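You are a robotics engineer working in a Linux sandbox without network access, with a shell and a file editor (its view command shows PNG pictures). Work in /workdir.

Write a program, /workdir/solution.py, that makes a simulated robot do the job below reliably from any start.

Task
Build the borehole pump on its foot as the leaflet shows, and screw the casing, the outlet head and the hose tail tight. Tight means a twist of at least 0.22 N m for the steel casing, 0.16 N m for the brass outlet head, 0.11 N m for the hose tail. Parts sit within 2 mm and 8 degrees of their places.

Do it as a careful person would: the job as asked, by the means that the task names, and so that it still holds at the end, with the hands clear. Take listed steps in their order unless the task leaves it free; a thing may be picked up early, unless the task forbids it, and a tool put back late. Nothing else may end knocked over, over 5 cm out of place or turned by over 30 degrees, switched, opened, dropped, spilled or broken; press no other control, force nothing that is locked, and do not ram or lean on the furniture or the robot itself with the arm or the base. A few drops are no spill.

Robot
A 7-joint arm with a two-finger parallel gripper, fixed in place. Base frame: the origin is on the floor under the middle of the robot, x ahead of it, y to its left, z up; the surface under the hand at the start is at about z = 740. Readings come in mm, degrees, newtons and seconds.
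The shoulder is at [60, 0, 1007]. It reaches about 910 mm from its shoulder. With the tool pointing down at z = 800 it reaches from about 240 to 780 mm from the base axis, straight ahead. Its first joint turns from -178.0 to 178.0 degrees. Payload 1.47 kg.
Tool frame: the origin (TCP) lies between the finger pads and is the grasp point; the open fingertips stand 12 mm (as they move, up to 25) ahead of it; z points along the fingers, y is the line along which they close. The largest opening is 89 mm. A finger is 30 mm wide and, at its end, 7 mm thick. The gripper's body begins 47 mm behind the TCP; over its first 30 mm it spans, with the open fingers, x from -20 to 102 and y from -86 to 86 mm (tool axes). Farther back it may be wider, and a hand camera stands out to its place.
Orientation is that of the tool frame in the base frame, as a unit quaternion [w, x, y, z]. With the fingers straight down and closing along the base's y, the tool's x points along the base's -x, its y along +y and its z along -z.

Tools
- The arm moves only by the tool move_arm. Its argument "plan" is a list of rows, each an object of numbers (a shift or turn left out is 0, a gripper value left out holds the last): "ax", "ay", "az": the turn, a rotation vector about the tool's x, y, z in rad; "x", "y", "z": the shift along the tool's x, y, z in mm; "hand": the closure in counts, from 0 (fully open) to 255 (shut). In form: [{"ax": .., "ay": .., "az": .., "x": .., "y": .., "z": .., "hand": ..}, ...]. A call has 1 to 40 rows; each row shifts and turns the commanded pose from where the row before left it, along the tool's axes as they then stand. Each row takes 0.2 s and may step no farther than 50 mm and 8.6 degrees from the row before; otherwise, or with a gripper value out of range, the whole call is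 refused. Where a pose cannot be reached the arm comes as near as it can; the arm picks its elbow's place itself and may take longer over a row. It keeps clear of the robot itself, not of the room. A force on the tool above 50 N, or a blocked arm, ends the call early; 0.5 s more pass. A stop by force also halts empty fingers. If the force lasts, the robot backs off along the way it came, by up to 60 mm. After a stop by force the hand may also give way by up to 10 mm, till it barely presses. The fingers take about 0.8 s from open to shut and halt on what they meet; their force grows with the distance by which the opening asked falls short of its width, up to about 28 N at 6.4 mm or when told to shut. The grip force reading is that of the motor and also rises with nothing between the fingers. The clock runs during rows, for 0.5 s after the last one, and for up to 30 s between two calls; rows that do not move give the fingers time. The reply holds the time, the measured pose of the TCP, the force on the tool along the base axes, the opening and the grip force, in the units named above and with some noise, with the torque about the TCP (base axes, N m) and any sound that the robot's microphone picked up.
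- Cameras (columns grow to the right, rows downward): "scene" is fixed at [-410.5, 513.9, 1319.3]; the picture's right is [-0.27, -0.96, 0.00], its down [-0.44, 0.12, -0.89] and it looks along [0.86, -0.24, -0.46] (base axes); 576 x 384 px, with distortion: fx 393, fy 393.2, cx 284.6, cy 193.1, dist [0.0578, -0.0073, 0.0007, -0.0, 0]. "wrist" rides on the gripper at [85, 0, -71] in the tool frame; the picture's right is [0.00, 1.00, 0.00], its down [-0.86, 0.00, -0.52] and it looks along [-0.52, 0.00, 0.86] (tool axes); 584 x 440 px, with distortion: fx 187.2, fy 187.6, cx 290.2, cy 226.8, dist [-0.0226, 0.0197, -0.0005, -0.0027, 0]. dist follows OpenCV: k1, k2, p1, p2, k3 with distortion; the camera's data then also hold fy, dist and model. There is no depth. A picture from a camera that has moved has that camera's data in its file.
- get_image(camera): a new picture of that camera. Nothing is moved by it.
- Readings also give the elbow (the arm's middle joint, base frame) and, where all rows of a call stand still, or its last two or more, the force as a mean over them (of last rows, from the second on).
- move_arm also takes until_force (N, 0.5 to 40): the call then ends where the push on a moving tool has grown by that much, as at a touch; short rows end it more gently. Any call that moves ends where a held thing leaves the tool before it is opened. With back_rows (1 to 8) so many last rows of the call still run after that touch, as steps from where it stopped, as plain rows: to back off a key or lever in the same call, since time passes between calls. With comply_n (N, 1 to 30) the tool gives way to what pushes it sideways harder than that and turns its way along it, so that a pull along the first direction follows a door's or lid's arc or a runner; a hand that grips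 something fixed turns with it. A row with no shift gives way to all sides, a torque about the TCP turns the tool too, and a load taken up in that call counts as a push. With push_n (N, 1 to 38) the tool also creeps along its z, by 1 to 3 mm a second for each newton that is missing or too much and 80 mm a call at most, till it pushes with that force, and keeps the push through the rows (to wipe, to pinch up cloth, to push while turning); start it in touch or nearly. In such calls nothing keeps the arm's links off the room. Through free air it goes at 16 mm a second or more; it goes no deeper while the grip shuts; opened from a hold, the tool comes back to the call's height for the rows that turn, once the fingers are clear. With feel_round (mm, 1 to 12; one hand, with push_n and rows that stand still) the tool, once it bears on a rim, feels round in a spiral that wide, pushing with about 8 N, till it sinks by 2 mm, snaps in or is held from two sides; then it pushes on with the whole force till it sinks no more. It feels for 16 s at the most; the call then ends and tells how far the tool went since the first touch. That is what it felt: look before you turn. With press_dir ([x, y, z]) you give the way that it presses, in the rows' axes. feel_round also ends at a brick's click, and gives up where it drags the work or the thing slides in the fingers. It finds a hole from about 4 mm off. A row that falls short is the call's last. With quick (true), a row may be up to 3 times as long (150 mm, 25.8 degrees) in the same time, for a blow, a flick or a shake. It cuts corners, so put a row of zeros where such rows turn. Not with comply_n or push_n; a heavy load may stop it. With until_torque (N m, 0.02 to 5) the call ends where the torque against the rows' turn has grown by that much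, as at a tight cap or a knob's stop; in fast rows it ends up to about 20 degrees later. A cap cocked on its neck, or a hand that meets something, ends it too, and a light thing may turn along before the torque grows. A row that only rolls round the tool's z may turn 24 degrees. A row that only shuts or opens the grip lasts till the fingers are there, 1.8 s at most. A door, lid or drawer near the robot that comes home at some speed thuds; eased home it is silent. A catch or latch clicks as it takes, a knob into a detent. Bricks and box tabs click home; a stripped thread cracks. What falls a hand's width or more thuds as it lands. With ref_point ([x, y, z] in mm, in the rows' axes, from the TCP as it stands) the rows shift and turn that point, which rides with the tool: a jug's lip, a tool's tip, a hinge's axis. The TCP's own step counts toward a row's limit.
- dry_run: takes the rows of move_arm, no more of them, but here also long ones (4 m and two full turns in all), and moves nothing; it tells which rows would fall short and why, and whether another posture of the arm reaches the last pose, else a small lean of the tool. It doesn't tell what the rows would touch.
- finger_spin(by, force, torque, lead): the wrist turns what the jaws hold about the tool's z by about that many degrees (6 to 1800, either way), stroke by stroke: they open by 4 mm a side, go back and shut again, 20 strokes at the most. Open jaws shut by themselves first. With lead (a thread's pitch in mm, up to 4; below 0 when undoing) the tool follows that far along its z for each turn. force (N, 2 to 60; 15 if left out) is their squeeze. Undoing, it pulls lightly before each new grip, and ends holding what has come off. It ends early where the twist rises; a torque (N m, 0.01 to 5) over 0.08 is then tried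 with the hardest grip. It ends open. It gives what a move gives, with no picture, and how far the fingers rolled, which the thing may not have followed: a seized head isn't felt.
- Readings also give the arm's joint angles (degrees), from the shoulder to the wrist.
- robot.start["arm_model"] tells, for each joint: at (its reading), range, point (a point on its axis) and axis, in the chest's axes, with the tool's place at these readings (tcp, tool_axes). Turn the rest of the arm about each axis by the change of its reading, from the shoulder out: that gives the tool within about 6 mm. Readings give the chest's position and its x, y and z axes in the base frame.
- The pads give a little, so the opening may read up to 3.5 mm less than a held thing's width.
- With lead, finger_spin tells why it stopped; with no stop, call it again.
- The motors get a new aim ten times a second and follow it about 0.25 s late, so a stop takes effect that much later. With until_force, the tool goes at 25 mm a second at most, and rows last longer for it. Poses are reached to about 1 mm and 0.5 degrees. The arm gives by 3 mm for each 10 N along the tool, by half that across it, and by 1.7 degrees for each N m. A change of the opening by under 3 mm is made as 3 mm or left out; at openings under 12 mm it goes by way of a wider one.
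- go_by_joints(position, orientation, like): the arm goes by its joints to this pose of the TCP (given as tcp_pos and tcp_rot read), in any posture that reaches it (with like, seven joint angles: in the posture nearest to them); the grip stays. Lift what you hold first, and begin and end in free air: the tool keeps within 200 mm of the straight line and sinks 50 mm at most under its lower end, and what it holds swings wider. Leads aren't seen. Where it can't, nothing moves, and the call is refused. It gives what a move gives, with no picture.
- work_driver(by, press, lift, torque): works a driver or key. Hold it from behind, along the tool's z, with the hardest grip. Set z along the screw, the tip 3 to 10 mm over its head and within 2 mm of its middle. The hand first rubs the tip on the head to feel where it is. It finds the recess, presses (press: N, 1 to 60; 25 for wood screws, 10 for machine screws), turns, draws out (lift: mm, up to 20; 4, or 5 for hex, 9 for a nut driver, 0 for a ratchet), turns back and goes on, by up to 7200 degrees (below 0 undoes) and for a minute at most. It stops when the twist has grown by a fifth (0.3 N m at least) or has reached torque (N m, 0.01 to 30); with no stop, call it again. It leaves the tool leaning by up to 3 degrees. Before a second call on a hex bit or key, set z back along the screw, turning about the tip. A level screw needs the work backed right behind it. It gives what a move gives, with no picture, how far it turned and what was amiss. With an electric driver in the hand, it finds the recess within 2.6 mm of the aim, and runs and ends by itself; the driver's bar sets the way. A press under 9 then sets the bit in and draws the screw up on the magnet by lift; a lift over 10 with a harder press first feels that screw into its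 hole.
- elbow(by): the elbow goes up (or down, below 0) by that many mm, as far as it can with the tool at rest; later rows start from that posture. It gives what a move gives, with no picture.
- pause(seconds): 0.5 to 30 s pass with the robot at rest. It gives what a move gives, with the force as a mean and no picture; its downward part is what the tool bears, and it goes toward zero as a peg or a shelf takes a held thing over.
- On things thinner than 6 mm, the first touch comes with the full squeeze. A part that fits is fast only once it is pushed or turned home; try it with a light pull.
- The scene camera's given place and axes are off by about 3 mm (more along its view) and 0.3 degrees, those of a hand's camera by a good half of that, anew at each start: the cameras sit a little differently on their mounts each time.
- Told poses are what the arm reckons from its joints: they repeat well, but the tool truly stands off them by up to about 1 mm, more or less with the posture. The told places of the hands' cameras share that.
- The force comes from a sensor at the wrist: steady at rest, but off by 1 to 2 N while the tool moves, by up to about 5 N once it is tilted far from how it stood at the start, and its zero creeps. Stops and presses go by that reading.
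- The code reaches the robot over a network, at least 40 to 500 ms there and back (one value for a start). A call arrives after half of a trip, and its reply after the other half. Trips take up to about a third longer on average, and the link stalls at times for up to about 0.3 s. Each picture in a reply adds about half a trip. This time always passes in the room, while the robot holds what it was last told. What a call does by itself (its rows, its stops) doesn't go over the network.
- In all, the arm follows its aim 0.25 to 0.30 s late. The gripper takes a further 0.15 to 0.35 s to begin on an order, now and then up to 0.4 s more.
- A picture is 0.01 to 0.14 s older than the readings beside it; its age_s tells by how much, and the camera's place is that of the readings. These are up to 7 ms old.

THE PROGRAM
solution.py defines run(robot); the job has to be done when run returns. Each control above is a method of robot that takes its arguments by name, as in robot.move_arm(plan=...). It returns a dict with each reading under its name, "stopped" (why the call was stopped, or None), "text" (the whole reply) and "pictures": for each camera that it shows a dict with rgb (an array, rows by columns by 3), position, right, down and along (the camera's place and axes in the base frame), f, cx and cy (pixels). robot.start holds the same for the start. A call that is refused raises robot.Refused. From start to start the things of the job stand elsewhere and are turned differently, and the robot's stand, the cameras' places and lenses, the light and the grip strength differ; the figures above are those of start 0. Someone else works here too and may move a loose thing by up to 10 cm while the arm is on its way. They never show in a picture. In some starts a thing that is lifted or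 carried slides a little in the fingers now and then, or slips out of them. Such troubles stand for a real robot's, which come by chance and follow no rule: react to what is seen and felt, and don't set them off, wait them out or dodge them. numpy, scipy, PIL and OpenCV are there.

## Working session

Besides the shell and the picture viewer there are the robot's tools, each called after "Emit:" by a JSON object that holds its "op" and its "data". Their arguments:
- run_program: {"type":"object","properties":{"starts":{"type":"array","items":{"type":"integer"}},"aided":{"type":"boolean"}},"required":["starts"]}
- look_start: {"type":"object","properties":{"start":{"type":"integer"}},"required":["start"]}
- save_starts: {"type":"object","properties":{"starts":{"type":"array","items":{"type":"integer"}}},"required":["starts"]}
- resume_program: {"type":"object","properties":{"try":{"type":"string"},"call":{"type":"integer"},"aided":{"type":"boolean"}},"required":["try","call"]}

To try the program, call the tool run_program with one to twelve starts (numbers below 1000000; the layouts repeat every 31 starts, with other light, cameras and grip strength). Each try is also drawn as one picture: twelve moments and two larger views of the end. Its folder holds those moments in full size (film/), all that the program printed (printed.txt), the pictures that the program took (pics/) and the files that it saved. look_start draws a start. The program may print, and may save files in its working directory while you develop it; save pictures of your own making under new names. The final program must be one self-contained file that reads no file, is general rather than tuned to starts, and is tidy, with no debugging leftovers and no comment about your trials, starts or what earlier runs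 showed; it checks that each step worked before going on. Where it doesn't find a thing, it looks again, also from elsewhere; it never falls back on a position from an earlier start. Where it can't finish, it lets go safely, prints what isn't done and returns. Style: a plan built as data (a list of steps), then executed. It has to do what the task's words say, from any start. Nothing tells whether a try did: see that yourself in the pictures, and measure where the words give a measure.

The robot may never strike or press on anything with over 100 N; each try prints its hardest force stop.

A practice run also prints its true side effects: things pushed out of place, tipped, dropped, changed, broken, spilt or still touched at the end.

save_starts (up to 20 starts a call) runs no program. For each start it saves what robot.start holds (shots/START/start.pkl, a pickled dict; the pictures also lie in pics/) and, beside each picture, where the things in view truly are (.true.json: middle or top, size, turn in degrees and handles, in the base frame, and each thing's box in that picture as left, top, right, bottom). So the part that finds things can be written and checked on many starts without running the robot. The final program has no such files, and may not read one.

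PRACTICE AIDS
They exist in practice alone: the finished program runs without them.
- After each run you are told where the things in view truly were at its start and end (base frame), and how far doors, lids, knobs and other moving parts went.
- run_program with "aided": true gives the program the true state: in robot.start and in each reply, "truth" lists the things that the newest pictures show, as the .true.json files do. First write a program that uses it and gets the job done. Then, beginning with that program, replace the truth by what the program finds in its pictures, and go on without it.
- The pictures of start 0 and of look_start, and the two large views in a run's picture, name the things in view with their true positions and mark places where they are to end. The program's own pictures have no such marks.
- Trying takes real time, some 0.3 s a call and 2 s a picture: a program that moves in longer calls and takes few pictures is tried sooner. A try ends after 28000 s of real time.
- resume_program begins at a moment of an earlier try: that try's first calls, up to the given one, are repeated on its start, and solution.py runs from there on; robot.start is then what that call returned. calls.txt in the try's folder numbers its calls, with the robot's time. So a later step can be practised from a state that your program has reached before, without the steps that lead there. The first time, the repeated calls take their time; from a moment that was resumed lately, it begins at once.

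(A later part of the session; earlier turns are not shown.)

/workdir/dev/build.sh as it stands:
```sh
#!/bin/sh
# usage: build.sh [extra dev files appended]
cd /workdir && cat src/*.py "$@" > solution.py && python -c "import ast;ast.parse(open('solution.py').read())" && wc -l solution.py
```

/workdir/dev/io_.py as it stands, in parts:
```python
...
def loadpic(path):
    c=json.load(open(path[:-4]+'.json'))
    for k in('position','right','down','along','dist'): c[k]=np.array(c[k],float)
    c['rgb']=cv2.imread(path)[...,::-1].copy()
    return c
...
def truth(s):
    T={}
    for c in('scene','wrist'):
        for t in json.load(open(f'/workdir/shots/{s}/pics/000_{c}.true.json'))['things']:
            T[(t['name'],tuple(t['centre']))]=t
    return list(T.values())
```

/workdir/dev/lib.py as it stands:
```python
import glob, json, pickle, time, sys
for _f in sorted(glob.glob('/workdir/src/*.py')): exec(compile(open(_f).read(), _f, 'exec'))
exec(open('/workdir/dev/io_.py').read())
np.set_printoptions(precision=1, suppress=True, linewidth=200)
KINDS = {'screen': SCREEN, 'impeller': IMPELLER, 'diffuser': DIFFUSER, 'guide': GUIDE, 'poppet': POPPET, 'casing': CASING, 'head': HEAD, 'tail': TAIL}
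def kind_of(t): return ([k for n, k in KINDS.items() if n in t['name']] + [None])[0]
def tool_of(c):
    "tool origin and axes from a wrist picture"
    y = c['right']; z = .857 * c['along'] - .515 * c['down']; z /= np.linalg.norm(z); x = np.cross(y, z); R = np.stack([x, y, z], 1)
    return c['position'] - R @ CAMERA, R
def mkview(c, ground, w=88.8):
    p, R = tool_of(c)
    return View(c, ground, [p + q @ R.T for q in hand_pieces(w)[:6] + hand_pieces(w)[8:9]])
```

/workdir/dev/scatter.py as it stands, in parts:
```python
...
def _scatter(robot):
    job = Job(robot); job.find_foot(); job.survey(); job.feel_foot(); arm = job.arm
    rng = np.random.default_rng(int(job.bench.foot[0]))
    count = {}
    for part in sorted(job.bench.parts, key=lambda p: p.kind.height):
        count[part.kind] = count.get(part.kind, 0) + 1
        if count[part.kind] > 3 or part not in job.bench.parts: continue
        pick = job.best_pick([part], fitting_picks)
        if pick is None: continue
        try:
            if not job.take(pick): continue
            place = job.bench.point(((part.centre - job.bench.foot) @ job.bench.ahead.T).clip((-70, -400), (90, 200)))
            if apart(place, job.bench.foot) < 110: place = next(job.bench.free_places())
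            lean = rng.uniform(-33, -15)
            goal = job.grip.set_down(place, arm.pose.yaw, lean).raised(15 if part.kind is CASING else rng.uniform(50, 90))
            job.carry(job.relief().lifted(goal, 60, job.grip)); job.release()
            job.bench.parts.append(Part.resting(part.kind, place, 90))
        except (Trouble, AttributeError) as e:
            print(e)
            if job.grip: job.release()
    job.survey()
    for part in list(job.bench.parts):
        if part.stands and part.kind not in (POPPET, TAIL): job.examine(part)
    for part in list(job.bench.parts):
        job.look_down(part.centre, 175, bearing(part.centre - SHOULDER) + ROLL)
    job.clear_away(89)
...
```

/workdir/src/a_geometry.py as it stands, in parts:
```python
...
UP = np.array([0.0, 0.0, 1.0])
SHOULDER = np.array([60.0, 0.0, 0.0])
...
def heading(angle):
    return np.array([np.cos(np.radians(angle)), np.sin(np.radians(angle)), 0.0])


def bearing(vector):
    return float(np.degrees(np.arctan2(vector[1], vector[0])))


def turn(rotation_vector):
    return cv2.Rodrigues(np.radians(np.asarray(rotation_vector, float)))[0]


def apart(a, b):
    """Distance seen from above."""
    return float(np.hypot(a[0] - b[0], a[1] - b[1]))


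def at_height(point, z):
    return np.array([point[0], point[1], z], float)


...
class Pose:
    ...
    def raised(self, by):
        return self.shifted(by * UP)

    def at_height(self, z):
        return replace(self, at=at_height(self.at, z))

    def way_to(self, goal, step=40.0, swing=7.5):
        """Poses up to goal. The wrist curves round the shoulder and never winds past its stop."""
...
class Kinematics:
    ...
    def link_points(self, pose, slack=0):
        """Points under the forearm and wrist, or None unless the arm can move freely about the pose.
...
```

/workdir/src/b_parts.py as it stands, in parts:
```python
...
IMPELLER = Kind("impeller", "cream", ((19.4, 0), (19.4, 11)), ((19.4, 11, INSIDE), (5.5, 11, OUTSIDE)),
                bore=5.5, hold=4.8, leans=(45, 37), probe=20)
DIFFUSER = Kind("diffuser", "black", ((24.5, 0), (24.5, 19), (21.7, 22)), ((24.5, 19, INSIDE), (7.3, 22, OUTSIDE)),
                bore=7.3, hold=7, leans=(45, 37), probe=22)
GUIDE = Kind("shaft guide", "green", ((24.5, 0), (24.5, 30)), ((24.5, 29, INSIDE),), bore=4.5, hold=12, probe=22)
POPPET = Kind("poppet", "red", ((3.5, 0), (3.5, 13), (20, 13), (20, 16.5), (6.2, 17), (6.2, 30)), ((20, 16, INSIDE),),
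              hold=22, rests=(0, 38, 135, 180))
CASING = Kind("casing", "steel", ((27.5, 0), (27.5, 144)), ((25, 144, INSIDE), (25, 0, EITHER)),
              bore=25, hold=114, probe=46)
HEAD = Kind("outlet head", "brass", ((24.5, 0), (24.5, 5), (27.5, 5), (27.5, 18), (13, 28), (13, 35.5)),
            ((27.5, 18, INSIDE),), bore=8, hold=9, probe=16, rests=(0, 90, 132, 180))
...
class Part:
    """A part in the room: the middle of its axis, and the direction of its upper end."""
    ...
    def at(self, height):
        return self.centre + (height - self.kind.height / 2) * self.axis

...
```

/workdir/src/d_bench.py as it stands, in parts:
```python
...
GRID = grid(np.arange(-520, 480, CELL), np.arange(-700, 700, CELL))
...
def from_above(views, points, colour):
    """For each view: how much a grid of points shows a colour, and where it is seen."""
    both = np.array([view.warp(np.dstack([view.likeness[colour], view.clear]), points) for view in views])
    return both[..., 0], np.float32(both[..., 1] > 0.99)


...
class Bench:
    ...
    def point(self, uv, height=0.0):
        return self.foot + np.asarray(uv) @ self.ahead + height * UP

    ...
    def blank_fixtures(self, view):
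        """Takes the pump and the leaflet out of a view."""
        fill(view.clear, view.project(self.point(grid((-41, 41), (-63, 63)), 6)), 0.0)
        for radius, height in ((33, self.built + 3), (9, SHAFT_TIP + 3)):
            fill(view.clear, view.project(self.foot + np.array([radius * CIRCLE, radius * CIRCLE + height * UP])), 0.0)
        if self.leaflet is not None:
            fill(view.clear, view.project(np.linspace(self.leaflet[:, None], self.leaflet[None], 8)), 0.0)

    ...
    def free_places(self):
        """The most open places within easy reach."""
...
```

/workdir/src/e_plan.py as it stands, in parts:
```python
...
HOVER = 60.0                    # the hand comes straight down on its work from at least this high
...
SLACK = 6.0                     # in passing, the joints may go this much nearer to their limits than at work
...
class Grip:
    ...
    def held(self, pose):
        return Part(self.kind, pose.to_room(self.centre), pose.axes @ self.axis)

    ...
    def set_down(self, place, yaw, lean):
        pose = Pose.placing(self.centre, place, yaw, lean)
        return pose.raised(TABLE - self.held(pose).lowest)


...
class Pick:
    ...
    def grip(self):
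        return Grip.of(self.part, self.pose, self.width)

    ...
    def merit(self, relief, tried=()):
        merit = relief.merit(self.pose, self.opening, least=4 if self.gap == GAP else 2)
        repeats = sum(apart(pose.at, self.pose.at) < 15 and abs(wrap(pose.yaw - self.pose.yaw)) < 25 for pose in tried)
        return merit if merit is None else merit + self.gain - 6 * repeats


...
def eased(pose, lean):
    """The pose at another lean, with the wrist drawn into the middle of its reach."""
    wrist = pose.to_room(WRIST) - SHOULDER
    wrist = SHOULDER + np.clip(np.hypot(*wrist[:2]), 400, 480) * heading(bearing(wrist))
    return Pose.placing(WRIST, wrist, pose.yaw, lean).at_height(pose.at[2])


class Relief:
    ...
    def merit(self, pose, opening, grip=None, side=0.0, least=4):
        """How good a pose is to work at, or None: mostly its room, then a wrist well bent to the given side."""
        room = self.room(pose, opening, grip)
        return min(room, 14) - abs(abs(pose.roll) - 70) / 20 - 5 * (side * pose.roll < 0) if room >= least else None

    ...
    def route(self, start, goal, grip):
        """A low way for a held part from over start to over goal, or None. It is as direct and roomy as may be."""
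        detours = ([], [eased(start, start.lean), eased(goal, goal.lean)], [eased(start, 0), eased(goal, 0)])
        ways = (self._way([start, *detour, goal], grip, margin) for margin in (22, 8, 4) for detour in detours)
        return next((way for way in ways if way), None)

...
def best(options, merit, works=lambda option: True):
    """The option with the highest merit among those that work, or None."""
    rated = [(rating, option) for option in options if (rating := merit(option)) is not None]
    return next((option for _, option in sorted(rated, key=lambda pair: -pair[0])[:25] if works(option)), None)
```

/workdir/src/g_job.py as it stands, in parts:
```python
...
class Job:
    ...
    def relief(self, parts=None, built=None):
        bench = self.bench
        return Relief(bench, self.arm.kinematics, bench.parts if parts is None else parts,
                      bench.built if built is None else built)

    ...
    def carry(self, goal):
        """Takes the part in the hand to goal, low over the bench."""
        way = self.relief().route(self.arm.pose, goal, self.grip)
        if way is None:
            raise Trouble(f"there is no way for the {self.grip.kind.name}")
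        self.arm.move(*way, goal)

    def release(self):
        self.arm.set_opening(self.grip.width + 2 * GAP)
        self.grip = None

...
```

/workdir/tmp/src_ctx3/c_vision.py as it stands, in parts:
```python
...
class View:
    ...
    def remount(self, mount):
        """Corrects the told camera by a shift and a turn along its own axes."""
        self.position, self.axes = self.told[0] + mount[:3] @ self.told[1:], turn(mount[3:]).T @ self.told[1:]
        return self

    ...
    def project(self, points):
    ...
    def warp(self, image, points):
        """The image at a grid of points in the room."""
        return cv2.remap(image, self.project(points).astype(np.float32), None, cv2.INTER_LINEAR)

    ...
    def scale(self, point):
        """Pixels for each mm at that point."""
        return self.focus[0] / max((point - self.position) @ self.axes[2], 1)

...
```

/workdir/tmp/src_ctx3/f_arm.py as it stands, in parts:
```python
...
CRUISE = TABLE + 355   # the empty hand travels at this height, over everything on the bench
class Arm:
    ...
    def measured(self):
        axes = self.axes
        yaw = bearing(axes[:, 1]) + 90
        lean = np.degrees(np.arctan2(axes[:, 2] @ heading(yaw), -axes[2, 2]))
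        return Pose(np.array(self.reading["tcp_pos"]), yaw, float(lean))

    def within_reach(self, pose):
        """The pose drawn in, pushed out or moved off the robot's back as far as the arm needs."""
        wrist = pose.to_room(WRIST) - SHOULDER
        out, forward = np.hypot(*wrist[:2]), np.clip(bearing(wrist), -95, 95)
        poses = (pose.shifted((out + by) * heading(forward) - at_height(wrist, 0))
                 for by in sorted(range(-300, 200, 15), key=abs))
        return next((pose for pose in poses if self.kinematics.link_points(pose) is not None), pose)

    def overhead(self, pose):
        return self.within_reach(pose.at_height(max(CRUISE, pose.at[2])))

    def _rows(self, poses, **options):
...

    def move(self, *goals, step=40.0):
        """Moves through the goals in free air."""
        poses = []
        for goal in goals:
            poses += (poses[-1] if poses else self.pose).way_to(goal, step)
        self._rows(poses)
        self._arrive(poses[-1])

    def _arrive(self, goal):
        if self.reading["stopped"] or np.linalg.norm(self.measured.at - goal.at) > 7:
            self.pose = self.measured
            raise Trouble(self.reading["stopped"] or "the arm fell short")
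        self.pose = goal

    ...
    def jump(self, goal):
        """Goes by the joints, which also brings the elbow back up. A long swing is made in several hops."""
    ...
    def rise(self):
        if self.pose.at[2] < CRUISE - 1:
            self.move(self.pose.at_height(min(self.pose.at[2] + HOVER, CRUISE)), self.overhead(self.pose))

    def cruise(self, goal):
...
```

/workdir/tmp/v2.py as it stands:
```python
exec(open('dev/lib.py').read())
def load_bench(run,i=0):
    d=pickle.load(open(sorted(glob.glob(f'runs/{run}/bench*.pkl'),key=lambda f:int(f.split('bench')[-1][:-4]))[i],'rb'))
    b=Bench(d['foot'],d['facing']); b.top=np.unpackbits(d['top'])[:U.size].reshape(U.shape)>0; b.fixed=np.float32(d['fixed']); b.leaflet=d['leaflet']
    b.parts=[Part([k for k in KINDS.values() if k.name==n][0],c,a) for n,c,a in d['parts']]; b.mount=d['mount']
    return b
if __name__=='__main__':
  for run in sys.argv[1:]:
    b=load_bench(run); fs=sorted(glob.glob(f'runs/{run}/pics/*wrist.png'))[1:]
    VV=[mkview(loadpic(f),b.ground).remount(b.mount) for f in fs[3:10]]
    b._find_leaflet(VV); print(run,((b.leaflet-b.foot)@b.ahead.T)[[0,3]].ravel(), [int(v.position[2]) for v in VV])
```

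Emit:
{"op": "run_program", "data": {"starts": [3,4,12], "aided": true}}

```text
start 3: the program ran to its end; ended at 855 s after 506 calls; force stops 0; side effects: none; picture: runs/029_start3/film.png
truly, at the start (base frame, mm): blue intake screen middle [425.0, 230.0, 751.0], turned 12.0 degrees; cream impeller middle [418.0, 438.0, 746.0], turned -47.0 degrees; black diffuser middle [681.0, 94.0, 751.0], turned -48.0 degrees; cream impeller middle [352.0, 412.0, 746.0], turned -121.0 degrees; black diffuser middle [504.0, 181.0, 751.0], turned 79.0 degrees; cream impeller middle [530.0, 419.0, 746.0], turned 164.0 degrees; black diffuser middle [583.0, -9.0, 751.0], turned -114.0 degrees; cream impeller middle [220.0, 346.0, 746.0], turned -24.0 degrees; black diffuser middle [657.0, 166.0, 751.0], turned -44.0 degrees; cream impeller middle [427.0, 542.0, 746.0], turned -42.0 degrees; black diffuser middle [560.0, 238.0, 751.0], turned 41.0 degrees; green shaft guide middle [608.0, 346.0, 755.0], turned 57.0 degrees; red poppet middle [466.0, 486.0, 755.0], turned -96.0 degrees; steel casing middle [832.0, 196.0, 812.0], turned -5.0 degrees; brass outlet head middle [733.0, 229.0, 758.0], turned -163.0 degrees; hose tail middle [173.0, 433.0, 763.0], turned -41.0 degrees
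truly, at the end (base frame, mm): blue intake screen middle [425.0, 230.0, 751.0], turned 12.0 degrees; cream impeller middle [409.0, 434.0, 746.0], turned -59.0 degrees; black diffuser middle [681.0, 94.0, 751.0], turned -48.0 degrees; cream impeller middle [352.0, 412.0, 746.0], turned -121.0 degrees; black diffuser middle [567.0, 290.0, 751.0], turned -141.0 degrees; cream impeller middle [566.0, 104.0, 746.0], turned 159.0 degrees; black diffuser middle [698.0, 139.0, 751.0], turned -23.0 degrees; cream impeller middle [220.0, 346.0, 746.0], turned -24.0 degrees; black diffuser middle [657.0, 166.0, 751.0], turned -44.0 degrees; cream impeller middle [408.0, 524.0, 745.0], turned -41.0 degrees; black diffuser middle [540.0, 147.0, 751.0], turned -61.0 degrees; green shaft guide middle [578.0, 415.0, 755.0], turned -4.0 degrees; red poppet middle [450.0, 479.0, 755.0], turned -73.0 degrees; steel casing middle [832.0, 196.0, 812.0], turned -5.0 degrees; brass outlet head middle [733.0, 229.0, 758.0], turned -163.0 degrees; hose tail middle [280.0, 450.0, 751.0], turned 36.0 degrees
'NoneType' object has no attribute 'lean'
'NoneType' object has no attribute 'lean'
'NoneType' object has no attribute 'lean'
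calls 506 real 501 s

start 4: the program crashed; ended at 266 s after 150 calls; force stops 0; side effects: none; picture: runs/029_start4/film.png
truly, at the start (base frame, mm): blue intake screen middle [401.0, 440.0, 751.0], turned -56.0 degrees; cream impeller middle [385.0, 162.0, 746.0], turned -130.0 degrees; black diffuser middle [646.0, 242.0, 751.0], turned -64.0 degrees; cream impeller middle [185.0, 476.0, 746.0], turned 45.0 degrees; black diffuser middle [656.0, 93.0, 751.0], turned -170.0 degrees; cream impeller middle [218.0, 308.0, 746.0], turned -94.0 degrees; black diffuser middle [348.0, 322.0, 751.0], turned -61.0 degrees; cream impeller middle [268.0, 403.0, 746.0], turned 171.0 degrees; black diffuser middle [319.0, 206.0, 751.0], turned 174.0 degrees; cream impeller middle [486.0, 382.0, 746.0], turned 139.0 degrees; black diffuser middle [721.0, 201.0, 751.0], turned -48.0 degrees; green shaft guide middle [563.0, 43.0, 755.0], turned 123.0 degrees; red poppet middle [533.0, 332.0, 755.0], turned 114.0 degrees; steel casing middle [624.0, -53.0, 812.0], turned 6.0 degrees; brass outlet head middle [550.0, 174.0, 758.0], turned 80.0 degrees; hose tail middle [156.0, 494.0, 763.0], turned -91.0 degrees
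truly, at the end (base frame, mm): blue intake screen middle [466.0, 406.0, 751.0], turned -54.0 degrees; cream impeller middle [386.0, 162.0, 746.0], turned -129.0 degrees; black diffuser middle [650.0, 276.0, 751.0], turned -47.0 degrees; cream impeller middle [296.0, 320.0, 745.0], turned 89.0 degrees; black diffuser middle [685.0, 4.0, 751.0], turned -163.0 degrees; cream impeller middle [218.0, 308.0, 746.0], turned -94.0 degrees; black diffuser middle [348.0, 322.0, 751.0], turned -61.0 degrees; cream impeller middle [268.0, 403.0, 746.0], turned 171.0 degrees; black diffuser middle [319.0, 206.0, 751.0], turned 174.0 degrees; cream impeller middle [402.0, 112.0, 745.0], turned 16.0 degrees; black diffuser middle [715.0, 229.0, 751.0], turned 3.0 degrees; green shaft guide middle [563.0, 43.0, 755.0], turned 123.0 degrees; red poppet middle [533.0, 332.0, 755.0], turned 114.0 degrees; steel casing middle [624.0, -53.0, 812.0], turned 6.0 degrees; brass outlet head middle [550.0, 174.0, 758.0], turned 80.0 degrees; hose tail middle [156.0, 494.0, 763.0], turned -91.0 degrees
'NoneType' object has no attribute 'lean'
the arm fell short
the arm fell short
the arm fell short
the arm fell short
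the arm fell short
Traceback (most recent call last):
  File "solution.py", line 1600, in run
    t = _time.time(); _run(_Robot(robot)); print('calls', _calls[0], 'real %.0f s' % (_time.time() - t))
                      ~~~~^^^^^^^^^^^^^^^
  File "solution.py", line 1624, in _scatter
    job.survey()
    ~~~~~~~~~~^^
  File "solution.py", line 1555, in g
    try: r = f(*a, **k)
             ~^^^^^^^^^
  File "solution.py", line 1221, in survey
    self.clear_away(89)
    ~~~~~~~~~~~~~~~^^^^
  File "solution.py", line 1250, in clear_away
    self.arm.rise()
    ~~~~~~~~~~~~~^^
  File "solution.py", line 1120, in rise
    self.move(self.pose.at_height(min(self.pose.at[2] + HOVER, CRUISE)), self.overhead(self.pose))
    ~~~~~~~~~^^^^^^^^^^^^^^^^^^^^^^^^^^^^^^^^^^^^^^^^^^^^^^^^^^^^^^^^^^^^^^^^^^^^^^^^^^^^^^^^^^^^^
  File "solution.py", line 1077, in move
    self._arrive(poses[-1])
    ~~~~~~~~~~~~^^^^^^^^^^^
  File "solution.py", line 1082, in _arrive
    raise Trouble(self.reading["stopped"] or "the arm fell short")
<run_path>.Trouble: the arm fell short

start 12: the program crashed; ended at 286 s after 157 calls; force stops 0; side effects: none; picture: runs/029_start12/film.png
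truly, at the start (base frame, mm): blue intake screen middle [483.0, 491.0, 751.0], turned -44.0 degrees; cream impeller middle [310.0, 255.0, 746.0], turned 133.0 degrees; black diffuser middle [422.0, 252.0, 751.0], turned 48.0 degrees; cream impeller middle [265.0, 408.0, 746.0], turned 40.0 degrees; black diffuser middle [601.0, 240.0, 751.0], turned 7.0 degrees; cream impeller middle [204.0, 439.0, 746.0], turned 100.0 degrees; black diffuser middle [563.0, 108.0, 751.0], turned 171.0 degrees; cream impeller middle [534.0, 446.0, 746.0], turned -43.0 degrees; black diffuser middle [367.0, 308.0, 751.0], turned -62.0 degrees; cream impeller middle [644.0, 310.0, 746.0], turned 79.0 degrees; black diffuser middle [499.0, 188.0, 751.0], turned -106.0 degrees; green shaft guide middle [658.0, 38.0, 755.0], turned -143.0 degrees; red poppet middle [354.0, 420.0, 755.0], turned -76.0 degrees; steel casing middle [578.0, 392.0, 812.0], turned -145.0 degrees; brass outlet head middle [729.0, 148.0, 758.0], turned 56.0 degrees; hose tail middle [412.0, 385.0, 763.0], turned -105.0 degrees
truly, at the end (base frame, mm): blue intake screen middle [483.0, 490.0, 751.0], turned -44.0 degrees; cream impeller middle [310.0, 254.0, 746.0], turned 133.0 degrees; black diffuser middle [422.0, 252.0, 751.0], turned 48.0 degrees; cream impeller middle [265.0, 408.0, 746.0], turned 40.0 degrees; black diffuser middle [530.0, 294.0, 759.0], turned -12.0 degrees; cream impeller middle [204.0, 439.0, 746.0], turned 100.0 degrees; black diffuser middle [807.0, 85.0, 765.0], turned -4.0 degrees; cream impeller middle [535.0, 447.0, 746.0], turned -43.0 degrees; black diffuser middle [367.0, 308.0, 751.0], turned -62.0 degrees; cream impeller middle [644.0, 310.0, 746.0], turned 79.0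 degrees; black diffuser middle [537.0, 237.0, 751.0], turned 66.0 degrees; green shaft guide middle [728.0, 88.0, 755.0], turned 87.0 degrees; red poppet middle [354.0, 420.0, 755.0], turned -76.0 degrees; steel casing middle [578.0, 392.0, 812.0], turned -145.0 degrees; brass outlet head middle [729.0, 148.0, 758.0], turned 56.0 degrees; hose tail middle [412.0, 385.0, 763.0], turned -105.0 degrees
'NoneType' object has no attribute 'lean'
'NoneType' object has no attribute 'lean'
'NoneType' object has no attribute 'lean'
'NoneType' object has no attribute 'lean'
the arm fell short
the arm fell short
the arm fell short
the arm fell short
Traceback (most recent call last):
  File "solution.py", line 1600, in run
    t = _time.time(); _run(_Robot(robot)); print('calls', _calls[0], 'real %.0f s' % (_time.time() - t))
                      ~~~~^^^^^^^^^^^^^^^
  File "solution.py", line 1624, in _scatter
    job.survey()
    ~~~~~~~~~~^^
  File "solution.py", line 1555, in g
    try: r = f(*a, **k)
             ~^^^^^^^^^
  File "solution.py", line 1221, in survey
    self.clear_away(89)
    ~~~~~~~~~~~~~~~^^^^
  File "solution.py", line 1250, in clear_away
    self.arm.rise()
    ~~~~~~~~~~~~~^^
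  File "solution.py", line 1120, in rise
    self.move(self.pose.at_height(min(self.pose.at[2] + HOVER, CRUISE)), self.overhead(self.pose))
    ~~~~~~~~~^^^^^^^^^^^^^^^^^^^^^^^^^^^^^^^^^^^^^^^^^^^^^^^^^^^^^^^^^^^^^^^^^^^^^^^^^^^^^^^^^^^^^
  File "solution.py", line 1077, in move
    self._arrive(poses[-1])
    ~~~~~~~~~~~~^^^^^^^^^^^
  File "solution.py", line 1082, in _arrive
    raise Trouble(self.reading["stopped"] or "the arm fell short")
<run_path>.Trouble: the arm fell short
```

```bash
cd /workdir && for s in 4 12; do n=$(grep -n "fell short" runs/029_start$s/log.txt | head -1 | cut -d: -f1); c=$(sed -n ${n}p runs/029_start$s/log.txt | cut -d' ' -f1); sed -n "$((n-4)),$((n))p" runs/029_start$s/log.txt | cut -c1-200; grep -E "^($((c-1))|$c|$((c+1))|$((c+2))|$((c+3))) " runs/029_start$s/full.txt | sed -E 's/force:.*joint angles/ja/' | cut -c1-420; done; grep "gauge" runs/029*/log.txt
```

```text
139   rims diffuser[721.6 201.1 751. ] t0/0 moved [ 0.   0.5 -0.1] share 0.94 tilt 0.0
141   lower(P[720.5 196.8 771.7] y77 l37.0 r72) -> 0.06 d[-0.1 -0.2  0.1] F[0.1, -0.8, -0.9]
142   close_on(diffuser[721.6 201.6 750.9] t0/0, P[720.5 196.8 771.7] y77 l37.0 r72, 49.00) -> None o48.0 G[-8.6  0.  19.6] l37.0 j[   4   50    5   82   46   43 -102]
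142 > carry (P[695.8 186.6 843.2] y77 l-22.2 r54)
150   ! survey: Trouble('the arm fell short')
149 move_arm t: 264.9 | tcp_pos: [686.3, 182.9, 930.0] | ja: [28.6, 62.8, -20.6, 28.5, -0.7, 101.3, -60.1] | out of reach, approached as far as the arm can: row 1 (row 1: the arm is stretched; short by 21.0 mm and 0.0 degrees)
150 move_arm t: 266.0 | tcp_pos: [685.3, 182.7, 939.7] | ja: [27.7, 64.5, -20.5, 23.5, -0.6, 104.2, -60.4] | out of reach, approached as far as the arm can: row 1 (row 1: the arm is stretched; short by 21.0 mm and 0.0 degrees)
147   rims guide[658.7  37.3 755. ] t0/0 moved [-0.4  0.9 -0.1] share 0.94 tilt 0.0
149   lower(P[653.4  31.5 775.7] y54 l45.0 r66) -> -0.53 d[-0.8  0.  -0.5] F[0.7, 0.2, -0.1]
150   close_on(guide[658.4  38.2 754.9] t0/0, P[653.4  31.5 775.7] y54 l45.0 r66, 49.00) -> None o48.8 G[-8.9 -0.  20.6] l45.0 j[  -9   33    4  111   78   36 -127]
150 > carry (P[676.   58.6 833.7] y54 l-31.5 r40)
157   ! survey: Trouble('the arm fell short')
156 move_arm t: 285.1 | tcp_pos: [667.8, 56.6, 921.5] | ja: [20.2, 65.4, -26.0, 26.8, 0.2, 111.2, -49.5] | out of reach, approached as far as the arm can: row 1 (row 1: the arm is stretched; short by 21.0 mm and 0.0 degrees)
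157 move_arm t: 286.0 | tcp_pos: [667.2, 56.2, 930.3] | ja: [19.3, 66.4, -25.9, 23.2, 0.2, 113.4, -49.8] | out of reach, approached as far as the arm can: row 1 (row 1: the arm is stretched; short by 20.0 mm and 0.0 degrees)
runs/029_start12/log.txt:73   gauge(diffuser, 45.00) -> 0.75 
runs/029_start3/log.txt:70   gauge(diffuser, 45.00) -> 0.85 
runs/029_start4/log.txt:71   gauge(diffuser, 45.00) -> 0.85 
```

```bash
cd /workdir && python - <<'E'
def sub(f,a,b,n=1):
    s=open(f).read(); assert s.count(a)>=1,(f,a); open(f,'w').write(s.replace(a,b) if n==0 else s.replace(a,b,n))
f='src/f_arm.py'
sub(f,'''        if self.pose.at[2] < CRUISE - 1:
            self.move(self.pose.at_height(min(self.pose.at[2] + HOVER, CRUISE)), self.overhead(self.pose))
''','''        """Goes straight up to the cruising height, giving way only to the limits of the reach."""
        if self.pose.at[2] < CRUISE - 1:
            heights = np.linspace(self.pose.at[2], CRUISE, int((CRUISE - self.pose.at[2]) / 38) + 2)[1:]
            self._rows(self._through([self.within_reach(self.pose.at_height(z), SLACK) for z in heights], 45))
            if self.reading["stopped"] or self.measured.at[2] < CRUISE - 7:
                self.pose = self.measured
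                self.jump(self.overhead(eased(self.pose, 15)))
''')
sub(f,'''    def move(self, *goals, step=40.0):
        """Moves through the goals in free air."""
        poses = []
        for goal in goals:
            poses += (poses[-1] if poses else self.pose).way_to(goal, step)
        self._rows(poses)
        self._arrive(poses[-1])
''','''    def _through(self, goals, step):
        return [pose for before, goal in zip([self.pose, *goals], goals) for pose in before.way_to(goal, step)]

    def move(self, *goals, step=40.0):
        """Moves through the goals in free air."""
        self._rows(self._through(goals, step))
        self._arrive(goals[-1])
''')
sub(f,"def within_reach(self, pose):","def within_reach(self, pose, slack=0):")
sub(f,"if self.kinematics.link_points(pose) is not None), pose)","if self.kinematics.link_points(pose, slack) is not None), pose)")
s=open('dev/scatter.py').read()
a=s.index("            place = job"); b=s.index("            job.bench.parts.append")
s=s[:a]+'''            lean = rng.uniform(-33, -25); relief = job.relief(); h = 5 if part.kind is CASING else rng.uniform(25, 70)
            poses = [job.grip.set_down(place, bearing(place - SHOULDER) + roll, lean).raised(h) for place in job.bench.free_places() for roll in range(-100, 101, 25)]
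            goal = best(poses, lambda pose: relief.merit(pose, 70, job.grip, side=arm.pose.roll), lambda pose: relief.route(arm.pose, pose, job.grip))
            job.carry(goal); place = job.grip.held(goal).centre; job.release()
'''+s[b:]
s=s.replace("> 3 or","> 2 or")
open('dev/scatter.py','w').write(s)
E
dev/build.sh dev/trace.py dev/scatter.py; awk '$1>=200' runs/029_start3/log.txt | grep "examine\|survey" | cut -c1-220
```

```text
1634 solution.py
231   examine(poppet[448.9 477.9 755. ] t0/0) -> poppet[448.9 478.5 755. ] t0/0 [('d poppet', [450.0, 479.0, 755.0], -73.0, 0)]
245   examine(tail[282.7 447.2 752. ] t90/120) -> tail[278.7 448.2 752. ] t90/124 [('ose tail', [280.0, 450.0, 751.0], 36.0, 99)]
245   survey() -> None 16 parts (tail[278.7 448.2 752. ] t90/124)
257   examine(casing[833.8 197.8 812. ] t0/0) -> casing[835.7 195.2 788. ] t0/0 [('l casing', [832.0, 196.0, 812.0], -5.0, 0)]
271   examine(guide[578.8 414.8 755. ] t0/0) -> guide[578.2 414.8 755. ] t0/0 [('ft guide', [578.0, 415.0, 755.0], -4.0, 180)]
285   examine(screen[424.9 229.2 751. ] t0/0) -> screen[424.9 229.2 751. ] t0/0 [('e screen', [425.0, 230.0, 751.0], 12.0, 0)]
299   examine(head[732.3 228.8 757.8] t0/0) -> head[732.6 228.5 757.8] t0/0 [('let head', [733.0, 229.0, 758.0], -163.0, 0)]
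313   examine(impeller[218.4 345.7 745.5] t0/0) -> impeller[219.3 346.  745.5] t0/0 [('impeller', [220.0, 346.0, 746.0], -24.0, 0)]
327   examine(impeller[408.1 433.8 745.5] t0/0) -> impeller[408.7 433.2 745.5] t0/0 [('impeller', [409.0, 434.0, 746.0], -59.0, 0)]
341   examine(impeller[565.5 102.7 745.5] t0/0) -> impeller[565.8 103.  745.5] t0/0 [('impeller', [566.0, 104.0, 746.0], 159.0, 0)]
355   examine(impeller[408.1 525.  745.5] t0/0) -> impeller[408.1 523.7 745.5] t0/0 [('impeller', [408.0, 524.0, 745.0], -41.0, 0)]
369   examine(impeller[350.9 412.4 745.5] t0/0) -> impeller[351.6 411.8 745.5] t0/0 [('impeller', [352.0, 412.0, 746.0], -121.0, 0)]
383   examine(diffuser[568.2 288.4 751. ] t0/0) -> diffuser[567.9 288.7 751. ] t0/0 [('diffuser', [567.0, 290.0, 751.0], -141.0, 180)]
397   examine(diffuser[539.4 146.3 751. ] t0/0) -> diffuser[539.7 146.7 751. ] t0/0 [('diffuser', [540.0, 147.0, 751.0], -61.0, 180)]
411   examine(diffuser[658.8 164.1 751. ] t0/0) -> diffuser[656.6 165.  751. ] t0/0 [('diffuser', [657.0, 166.0, 751.0], -44.0, 0)]
425   examine(diffuser[681.1  95.2 751. ] t0/0) -> diffuser[679.9  93.4 751. ] t0/0 [('diffuser', [681.0, 94.0, 751.0], -48.0, 0)]
439   examine(diffuser[699.3 139.2 751. ] t0/0) -> diffuser[699.3 139.8 751. ] t0/0 [('diffuser', [698.0, 139.0, 751.0], -23.0, 180)]
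```

Emit:
{"op": "run_program", "data": {"starts": [4,12,5], "aided": true}}

```text
start 4: the program ran to its end; ended at 928 s after 512 calls; force stops 0; side effects: none; picture: runs/030_start4/film.png
truly, at the start (base frame, mm): blue intake screen middle [401.0, 440.0, 751.0], turned -56.0 degrees; cream impeller middle [385.0, 162.0, 746.0], turned -130.0 degrees; black diffuser middle [646.0, 242.0, 751.0], turned -64.0 degrees; cream impeller middle [185.0, 476.0, 746.0], turned 45.0 degrees; black diffuser middle [656.0, 93.0, 751.0], turned -170.0 degrees; cream impeller middle [218.0, 308.0, 746.0], turned -94.0 degrees; black diffuser middle [348.0, 322.0, 751.0], turned -61.0 degrees; cream impeller middle [268.0, 403.0, 746.0], turned 171.0 degrees; black diffuser middle [319.0, 206.0, 751.0], turned 174.0 degrees; cream impeller middle [486.0, 382.0, 746.0], turned 139.0 degrees; black diffuser middle [721.0, 201.0, 751.0], turned -48.0 degrees; green shaft guide middle [563.0, 43.0, 755.0], turned 123.0 degrees; red poppet middle [533.0, 332.0, 755.0], turned 114.0 degrees; steel casing middle [624.0, -53.0, 812.0], turned 6.0 degrees; brass outlet head middle [550.0, 174.0, 758.0], turned 80.0 degrees; hose tail middle [156.0, 494.0, 763.0], turned -91.0 degrees
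truly, at the end (base frame, mm): 
calls 512 real 557 s

start 12: the program ran to its end; ended at 908 s after 490 calls; force stops 0; side effects: none; picture: runs/030_start12/film.png
truly, at the start (base frame, mm): blue intake screen middle [483.0, 491.0, 751.0], turned -44.0 degrees; cream impeller middle [310.0, 255.0, 746.0], turned 133.0 degrees; black diffuser middle [422.0, 252.0, 751.0], turned 48.0 degrees; cream impeller middle [265.0, 408.0, 746.0], turned 40.0 degrees; black diffuser middle [601.0, 240.0, 751.0], turned 7.0 degrees; cream impeller middle [204.0, 439.0, 746.0], turned 100.0 degrees; black diffuser middle [563.0, 108.0, 751.0], turned 171.0 degrees; cream impeller middle [534.0, 446.0, 746.0], turned -43.0 degrees; black diffuser middle [367.0, 308.0, 751.0], turned -62.0 degrees; cream impeller middle [644.0, 310.0, 746.0], turned 79.0 degrees; black diffuser middle [499.0, 188.0, 751.0], turned -106.0 degrees; green shaft guide middle [658.0, 38.0, 755.0], turned -143.0 degrees; red poppet middle [354.0, 420.0, 755.0], turned -76.0 degrees; steel casing middle [578.0, 392.0, 812.0], turned -145.0 degrees; brass outlet head middle [729.0, 148.0, 758.0], turned 56.0 degrees; hose tail middle [412.0, 385.0, 763.0], turned -105.0 degrees
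truly, at the end (base frame, mm): blue intake screen middle [190.0, 508.0, 751.0], turned -36.0 degrees; cream impeller middle [310.0, 255.0, 746.0], turned 133.0 degrees; black diffuser middle [422.0, 252.0, 751.0], turned 48.0 degrees; cream impeller middle [639.0, 128.0, 746.0], turned 31.0 degrees; black diffuser middle [601.0, 240.0, 751.0], turned 7.0 degrees; cream impeller middle [204.0, 439.0, 746.0], turned 100.0 degrees; black diffuser middle [322.0, 312.0, 751.0], turned -90.0 degrees; cream impeller middle [534.0, 446.0, 746.0], turned -43.0 degrees; black diffuser middle [371.0, 308.0, 751.0], turned -62.0 degrees; cream impeller middle [689.0, -71.0, 745.0], turned -98.0 degrees; black diffuser middle [584.0, 91.0, 751.0], turned 86.0 degrees; green shaft guide middle [676.0, 103.0, 755.0], turned 108.0 degrees; red poppet middle [492.0, 111.0, 754.0], turned -165.0 degrees; steel casing middle [735.0, 148.0, 767.0], turned -158.0 degrees; brass outlet head middle [560.0, 172.0, 758.0], turned 32.0 degrees; hose tail middle [581.0, 91.0, 762.0], turned -133.0 degrees
calls 490 real 549 s

start 5: the program ran to its end; ended at 852 s after 492 calls; force stops 0; side effects: none; picture: runs/030_start5/film.png
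truly, at the start (base frame, mm): blue intake screen middle [460.0, 422.0, 751.0], turned -64.0 degrees; cream impeller middle [633.0, 212.0, 746.0], turned 151.0 degrees; black diffuser middle [642.0, 105.0, 751.0], turned 133.0 degrees; cream impeller middle [574.0, 375.0, 746.0], turned 108.0 degrees; black diffuser middle [639.0, -84.0, 751.0], turned -4.0 degrees; cream impeller middle [378.0, 317.0, 746.0], turned -6.0 degrees; black diffuser middle [412.0, 157.0, 751.0], turned -163.0 degrees; cream impeller middle [606.0, 303.0, 746.0], turned -5.0 degrees; black diffuser middle [694.0, -9.0, 751.0], turned 118.0 degrees; cream impeller middle [296.0, 461.0, 746.0], turned 108.0 degrees; black diffuser middle [455.0, 228.0, 751.0], turned 53.0 degrees; green shaft guide middle [765.0, 32.0, 755.0], turned 20.0 degrees; red poppet middle [314.0, 372.0, 755.0], turned 69.0 degrees; steel casing middle [710.0, 168.0, 812.0], turned 87.0 degrees; brass outlet head middle [553.0, 78.0, 758.0], turned -140.0 degrees; hose tail middle [517.0, 183.0, 763.0], turned 142.0 degrees
truly, at the end (base frame, mm): blue intake screen middle [491.0, 390.0, 757.0], turned -66.0 degrees; cream impeller middle [603.0, 250.0, 745.0], turned -168.0 degrees; black diffuser middle [685.0, 29.0, 751.0], turned -43.0 degrees; cream impeller middle [511.0, 425.0, 746.0], turned 88.0 degrees; black diffuser middle [639.0, -84.0, 751.0], turned -4.0 degrees; cream impeller middle [378.0, 317.0, 746.0], turned -6.0 degrees; black diffuser middle [412.0, 157.0, 751.0], turned -163.0 degrees; cream impeller middle [606.0, 303.0, 746.0], turned -5.0 degrees; black diffuser middle [692.0, -59.0, 751.0], turned -61.0 degrees; cream impeller middle [296.0, 461.0, 746.0], turned 108.0 degrees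; black diffuser middle [455.0, 228.0, 751.0], turned 53.0 degrees; green shaft guide middle [656.0, 67.0, 755.0], turned -21.0 degrees; red poppet middle [382.0, 375.0, 755.0], turned 109.0 degrees; steel casing middle [710.0, 193.0, 768.0], turned 7.0 degrees; brass outlet head middle [598.0, 83.0, 758.0], turned -147.0 degrees; hose tail middle [242.0, 395.0, 751.0], turned 48.0 degrees
calls 492 real 525 s
```

```bash
cd /workdir
cat > tmp/ds.py <<'E'
_n=__name__; __name__='x'; exec(open('tmp/v2.py').read()); __name__=_n
RUNS=['029_start3','030_start4','030_start12','030_start5']
def true_part(t):
    return Part(kind_of({'name':t[0]}),np.array(t[1],float),turn(t[3]*heading(t[2]))@UP)
def dataset(run):
    "bench at the last survey, its pictures (call, file, opening), and the true parts then"
    rows=[json.loads(l) for l in open(f'runs/{run}/truth.jsonl')]
    calls=[int(l.split()[0]) for l in open(f'runs/{run}/full.txt') if l.split()[1]=='get_image']
    fs=sorted(glob.glob(f'runs/{run}/pics/*wrist.png'))[1:]
    last=max(int(l.split()[0]) for l in open(f'runs/{run}/log.txt') if '> carry' in l)
    pics=[(c,f) for c,f in zip(calls,fs) if c>last]
    T=[]
    for c,_,things in rows[::-1]:
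        if c>last:
            for t in things:
                k=kind_of({'name':t[0]})
                if k and not any(p.kind is k and np.linalg.norm(p.centre-t[1])<9 for p in T): T.append(true_part(t))
    return load_bench(run,-1),pics,T
def crop(c,v,p,size=110,half=None):
    x,y=v.project(p.centre); h=(half or max(p.kind.radius,p.kind.height/2)*1.35+4)*v.scale(p.centre)
    M=np.array([[size/(2*h),0,size/2-x*size/(2*h)],[0,size/(2*h),size/2-y*size/(2*h)]])
    return cv2.warpAffine(np.ascontiguousarray(c['rgb'][...,::-1]),M,(size,size),flags=cv2.INTER_CUBIC)
def sheet(tiles,cols,out='tmp/a.png'):
    tiles=list(tiles); tiles+=[0*tiles[0]]*(-len(tiles)%cols)
    cv2.imwrite(out,np.vstack([np.hstack(tiles[i:i+cols]) for i in range(0,len(tiles),cols)]))
E
cat > tmp/q.py <<'E'
exec(open('tmp/ds.py').read())
tiles=[]
for run in RUNS:
    b,pics,T=dataset(run); C=[loadpic(f) for _,f in pics[-16:]]; VV=[mkview(c,b.ground).remount(b.mount) for c in C]
    print(run,len(pics),[(p.kind.name.split()[-1][:4],int(p.tilt)) for p in T if p.tilt>2])
    for p in T:
        if p.tilt>2 or (p.kind in (GUIDE,POPPET,HEAD)) or (p.kind in (IMPELLER,DIFFUSER) and np.random.rand()<.3):
            i=min(range(len(VV)),key=lambda i:apart(VV[i].position,p.centre)); t=crop(C[i],VV[i],p,120)
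            cv2.putText(t,'%s %d'%(run[-2:],p.tilt),(2,12),0,.45,(0,255,255),1); tiles.append((p.kind.name,p.tilt,t))
tiles.sort(key=lambda t:t[:2]); sheet([t[2] for t in tiles],9)
E
python tmp/q.py
```

```text
029_start3 71 [('diff', 179), ('diff', 180), ('diff', 179), ('guid', 180), ('tail', 99)]
030_start4 71 []
030_start12 71 [('diff', 180), ('impe', 180), ('diff', 180), ('guid', 180), ('popp', 35), ('casi', 90), ('head', 180), ('tail', 113)]
030_start5 71 [('scre', 11), ('impe', 180), ('diff', 180), ('diff', 179), ('guid', 180), ('popp', 180), ('casi', 89), ('head', 180), ('tail', 90)]
```

View /workdir/tmp/a.png

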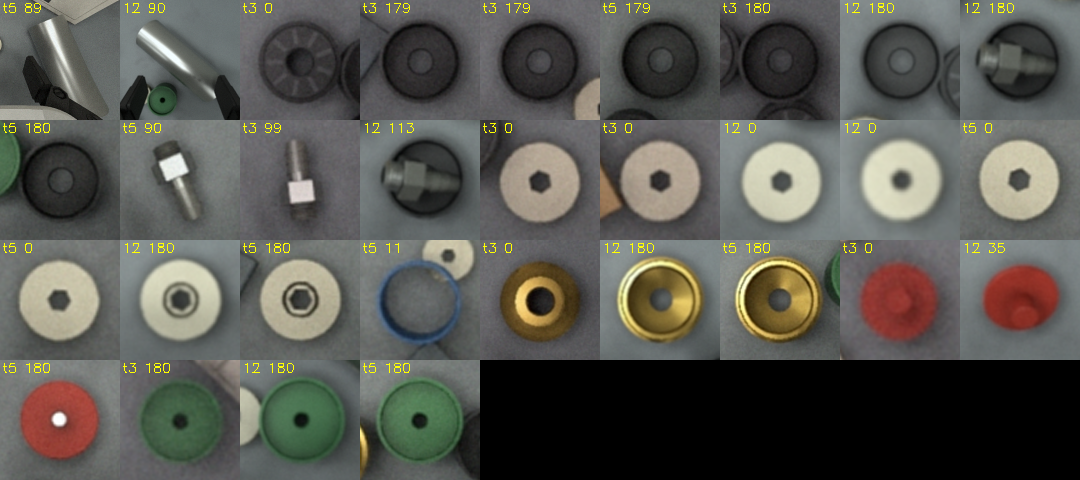

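```bash
cd /workdir && for s in 12 5 4; do last=$(grep "> carry" runs/030_start$s/log.txt | tail -1 | cut -d' ' -f1); awk -v l=$last '$1>l' runs/030_start$s/log.txt | grep "examine\|survey" | grep -v "t0/0 \[('[a-z ]*', \[[0-9., -]*\], [0-9.-]*, 0)\]$" | sed -E 's/^[0-9]+ +examine//; s/\.0,/,/g' | cut -c1-190; echo; done; tail -2 runs/030_start4/truth.jsonl | cut -c1-200
```

```text
(poppet[493.7 111.5 754. ] t38/-105) -> poppet[492.1 111.2 754. ] t38/-98 [('d poppet', [492, 111, 754.0], -165, 35)]
(casing[735.9 146.8 740.5] t90/-71) -> casing[734.1 143.8 746.5] t92/-67 [('l casing', [735, 148, 768.0], -158, 90)]
(tail[315.1 280.4 752. ] t90/128) -> tail[428.4 317.6 752. ] t90/-53 [('impeller', [310, 255, 746.0], 133, 0), ('diffuser', [322, 312, 751.0], -90, 180)]
242   survey() -> None 16 parts (poppet[492.1 111.2 754. ] t38/-98, casing[734.1 143.8 746.5] t92/-67, tail[428.4 317.6 752. ] t90/-53)
(guide[677.5 102.2 755. ] t0/0) -> guide[676.3 102.8 755. ] t0/0 [('ft guide', [676, 103, 755.0], 108, 180)]
(head[560.8 170.2 757.8] t0/0) -> head[560.2 171.4 757.8] t180/171 [('let head', [560, 172, 758.0], 32, 180)]
(impeller[690.5 -72.5 745.5] t0/0) -> impeller[689.6 -70.9 745.5] t0/0 [('impeller', [689, -71, 745.0], -98, 180)]
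(diffuser[585.2  90.7 751. ] t0/0) -> diffuser[583.9  90.7 751. ] t0/0 [('diffuser', [584, 91, 751.0], 86, 180), ('ose tail', [581, 91, 762.0], -133, 113)]
(diffuser[324.4 311.3 751. ] t0/0) -> diffuser[322.6 311.9 751. ] t0/0 [('diffuser', [322, 312, 751.0], -90, 180)]

(poppet[381.8 375.4 755. ] t0/0) -> poppet[381.8 375.4 755. ] t0/0 [('d poppet', [382, 375, 755.0], 109, 180)]
(screen[490.5 389.5 757. ] t12/-104) -> screen[490.5 389.5 757. ] t12/-104 [('e screen', [491, 390, 757.0], -66, 12)]
(head[598.3  83.6 757.8] t180/84) -> head[600.2  80.5 761.5] t132/-45 [('let head', [598, 83, 758.0], -147, 180)]
(tail[243.5 393.4 752. ] t90/-49) -> tail[241.3 394.3 752. ] t90/-41 [('ose tail', [242, 395, 751.0], 48, 90)]
257   survey() -> None 16 parts (screen[490.5 389.5 757. ] t12/-104, head[600.2  80.5 761.5] t132/-45, tail[241.3 394.3 752. ] t90/-41)
(casing[493.4 244.4 812. ] t0/0) -> casing[524.8 435.  830. ] t43/-124 []
(guide[656.4  66.2 755. ] t0/0) -> guide[656.4  66.2 755. ] t0/0 [('ft guide', [656, 67, 755.0], -21, 180)]
(impeller[603.7 250.2 745.5] t0/0) -> impeller[603.7 250.2 745.5] t0/0 [('impeller', [603, 250, 745.0], -168, 180)]
(diffuser[686.8  28.8 751. ] t0/0) -> diffuser[686.8  27.4 751. ] t0/0 [('diffuser', [685, 29, 751.0], -43, 180)]
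(diffuser[692.9 -59.3 751. ] t0/0) -> diffuser[693.2 -59.6 751. ] t0/0 [('diffuser', [692, -59, 751.0], -61, 180)]

(poppet[571.5 270.3 755.2] t135/-154) -> poppet[572.4 267.5 755.2] t135/-165 []
(head[649.3  82.2 767.5] t90/-86) -> head[653.4  83.1 767.5] t90/-30 []
(tail[577.3  72.9 752. ] t90/82) -> tail[574.8  71.7 752. ] t90/82 []
263   survey() -> None 16 parts (poppet[572.4 267.5 755.2] t135/-165, head[653.4  83.1 767.5] t90/-30, tail[574.8  71.7 752. ] t90/82)
(casing[584.7 284.5 812. ] t0/0) -> casing[667.7 343.4 767.5] t90/150 [('d poppet', [576, 304, 795.0], 136, 73)]
(impeller[ 670.  -152.   745.5] t0/0) -> impeller[ 669.3 -150.7  745.5] t0/0 []
(diffuser[696.1  70.5 751. ] t0/0) -> diffuser[696.8  70.6 751. ] t0/0 [('diffuser', [681, 59, 751.0], -150, 180)]
(diffuser[619.2 288.6 751. ] t0/0) -> diffuser[618.6 289.2 751. ] t0/0 [('diffuser', [615, 291, 751.0], 54, 180)]

[146, null, [["blue intake screen", [454.0, 427.0, 751.0], -39.0, 0], ["cream impeller", [385.0, 162.0, 746.0], -130.0, 0], ["black diffuser", [615.0, 291.0, 751.0], 54.0, 180], ["cream impeller", [18
[157, null, [["blue intake screen", [454.0, 427.0, 751.0], -39.0, 0], ["cream impeller", [385.0, 162.0, 746.0], -130.0, 0], ["black diffuser", [615.0, 291.0, 751.0], 54.0, 180], ["cream impeller", [18
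```

```bash
cd /workdir && cat > tmp/q.py <<'E'
exec(open('tmp/ds.py').read())
tiles=[]
for run in RUNS:
    b,pics,T=dataset(run); C=[loadpic(f) for _,f in pics[:7]]; VV=[mkview(c,b.ground).remount(b.mount) for c in C]
    if run=='029_start3': continue
    for v in VV: b.blank_fixtures(v)
    P=b.point(GRID,27); st,seen=from_above(VV,P,'steel'); rgb=np.array([v.warp(c['rgb'],P) for v,c in zip(VV,C)])
    m=(st*seen).sum(0)/(seen.sum(0)+.01); r=(rgb*seen[...,None]).sum(0)/(seen.sum(0)+.01)[...,None]
    tiles+=[x[::-1,::-1][120:360,140:600] for x in (np.uint8(r[...,::-1]),np.uint8(np.dstack([m]*3)*255))]
sheet([cv2.resize(t,None,fx=1.3,fy=1.3) for t in tiles],2)
E
python tmp/q.py; awk '$1>=155 && $1<=175' runs/030_start4/log.txt | cut -c1-150
```

```text
157   rims poppet[533.1 331.9 755. ] t0/0 moved [ 0.2 -0.1 -0.1] share 0.84 tilt 0.0
159   lower(P[535.8 322.3 787.3] y105 l45.0 r89) -> -0.34 d[ 0.2  0.3 -0.3] F[0.3, -0.9, -0.8]
160   close_on(poppet[533.3 331.8 754.9] t0/0, P[535.8 322.3 787.3] y105 l45.0 r89, 12.40) -> None o13.2 G[-15.9  -0.   29.9] l45.0 j[  16   35    5  
160 > carry (P[568.6 331.4 813.3] y106 l-28.2 r62)
168   rims head[551.5 174.8 757.8] t0/0 moved [-0.8 -0.  -0. ] share 0.94 tilt 0.0
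170   lower(P[543.2 176.1 772.2] y-10 l45.0 r-44) -> 0.03 d[ 0.1 -0.3  0. ] F[0.2, 0.0, -0.2]
171   close_on(head[550.7 174.8 757.7] t0/0, P[543.2 176.1 772.2] y-10 l45.0 r-44, 55.00) -> None o54.8 G[-4.8  0.  15.6] l45.0 j[  19   21    5  131 
171 > carry (P[576.5 127.4 831.4] y-60 l-28.1 r-62)
```

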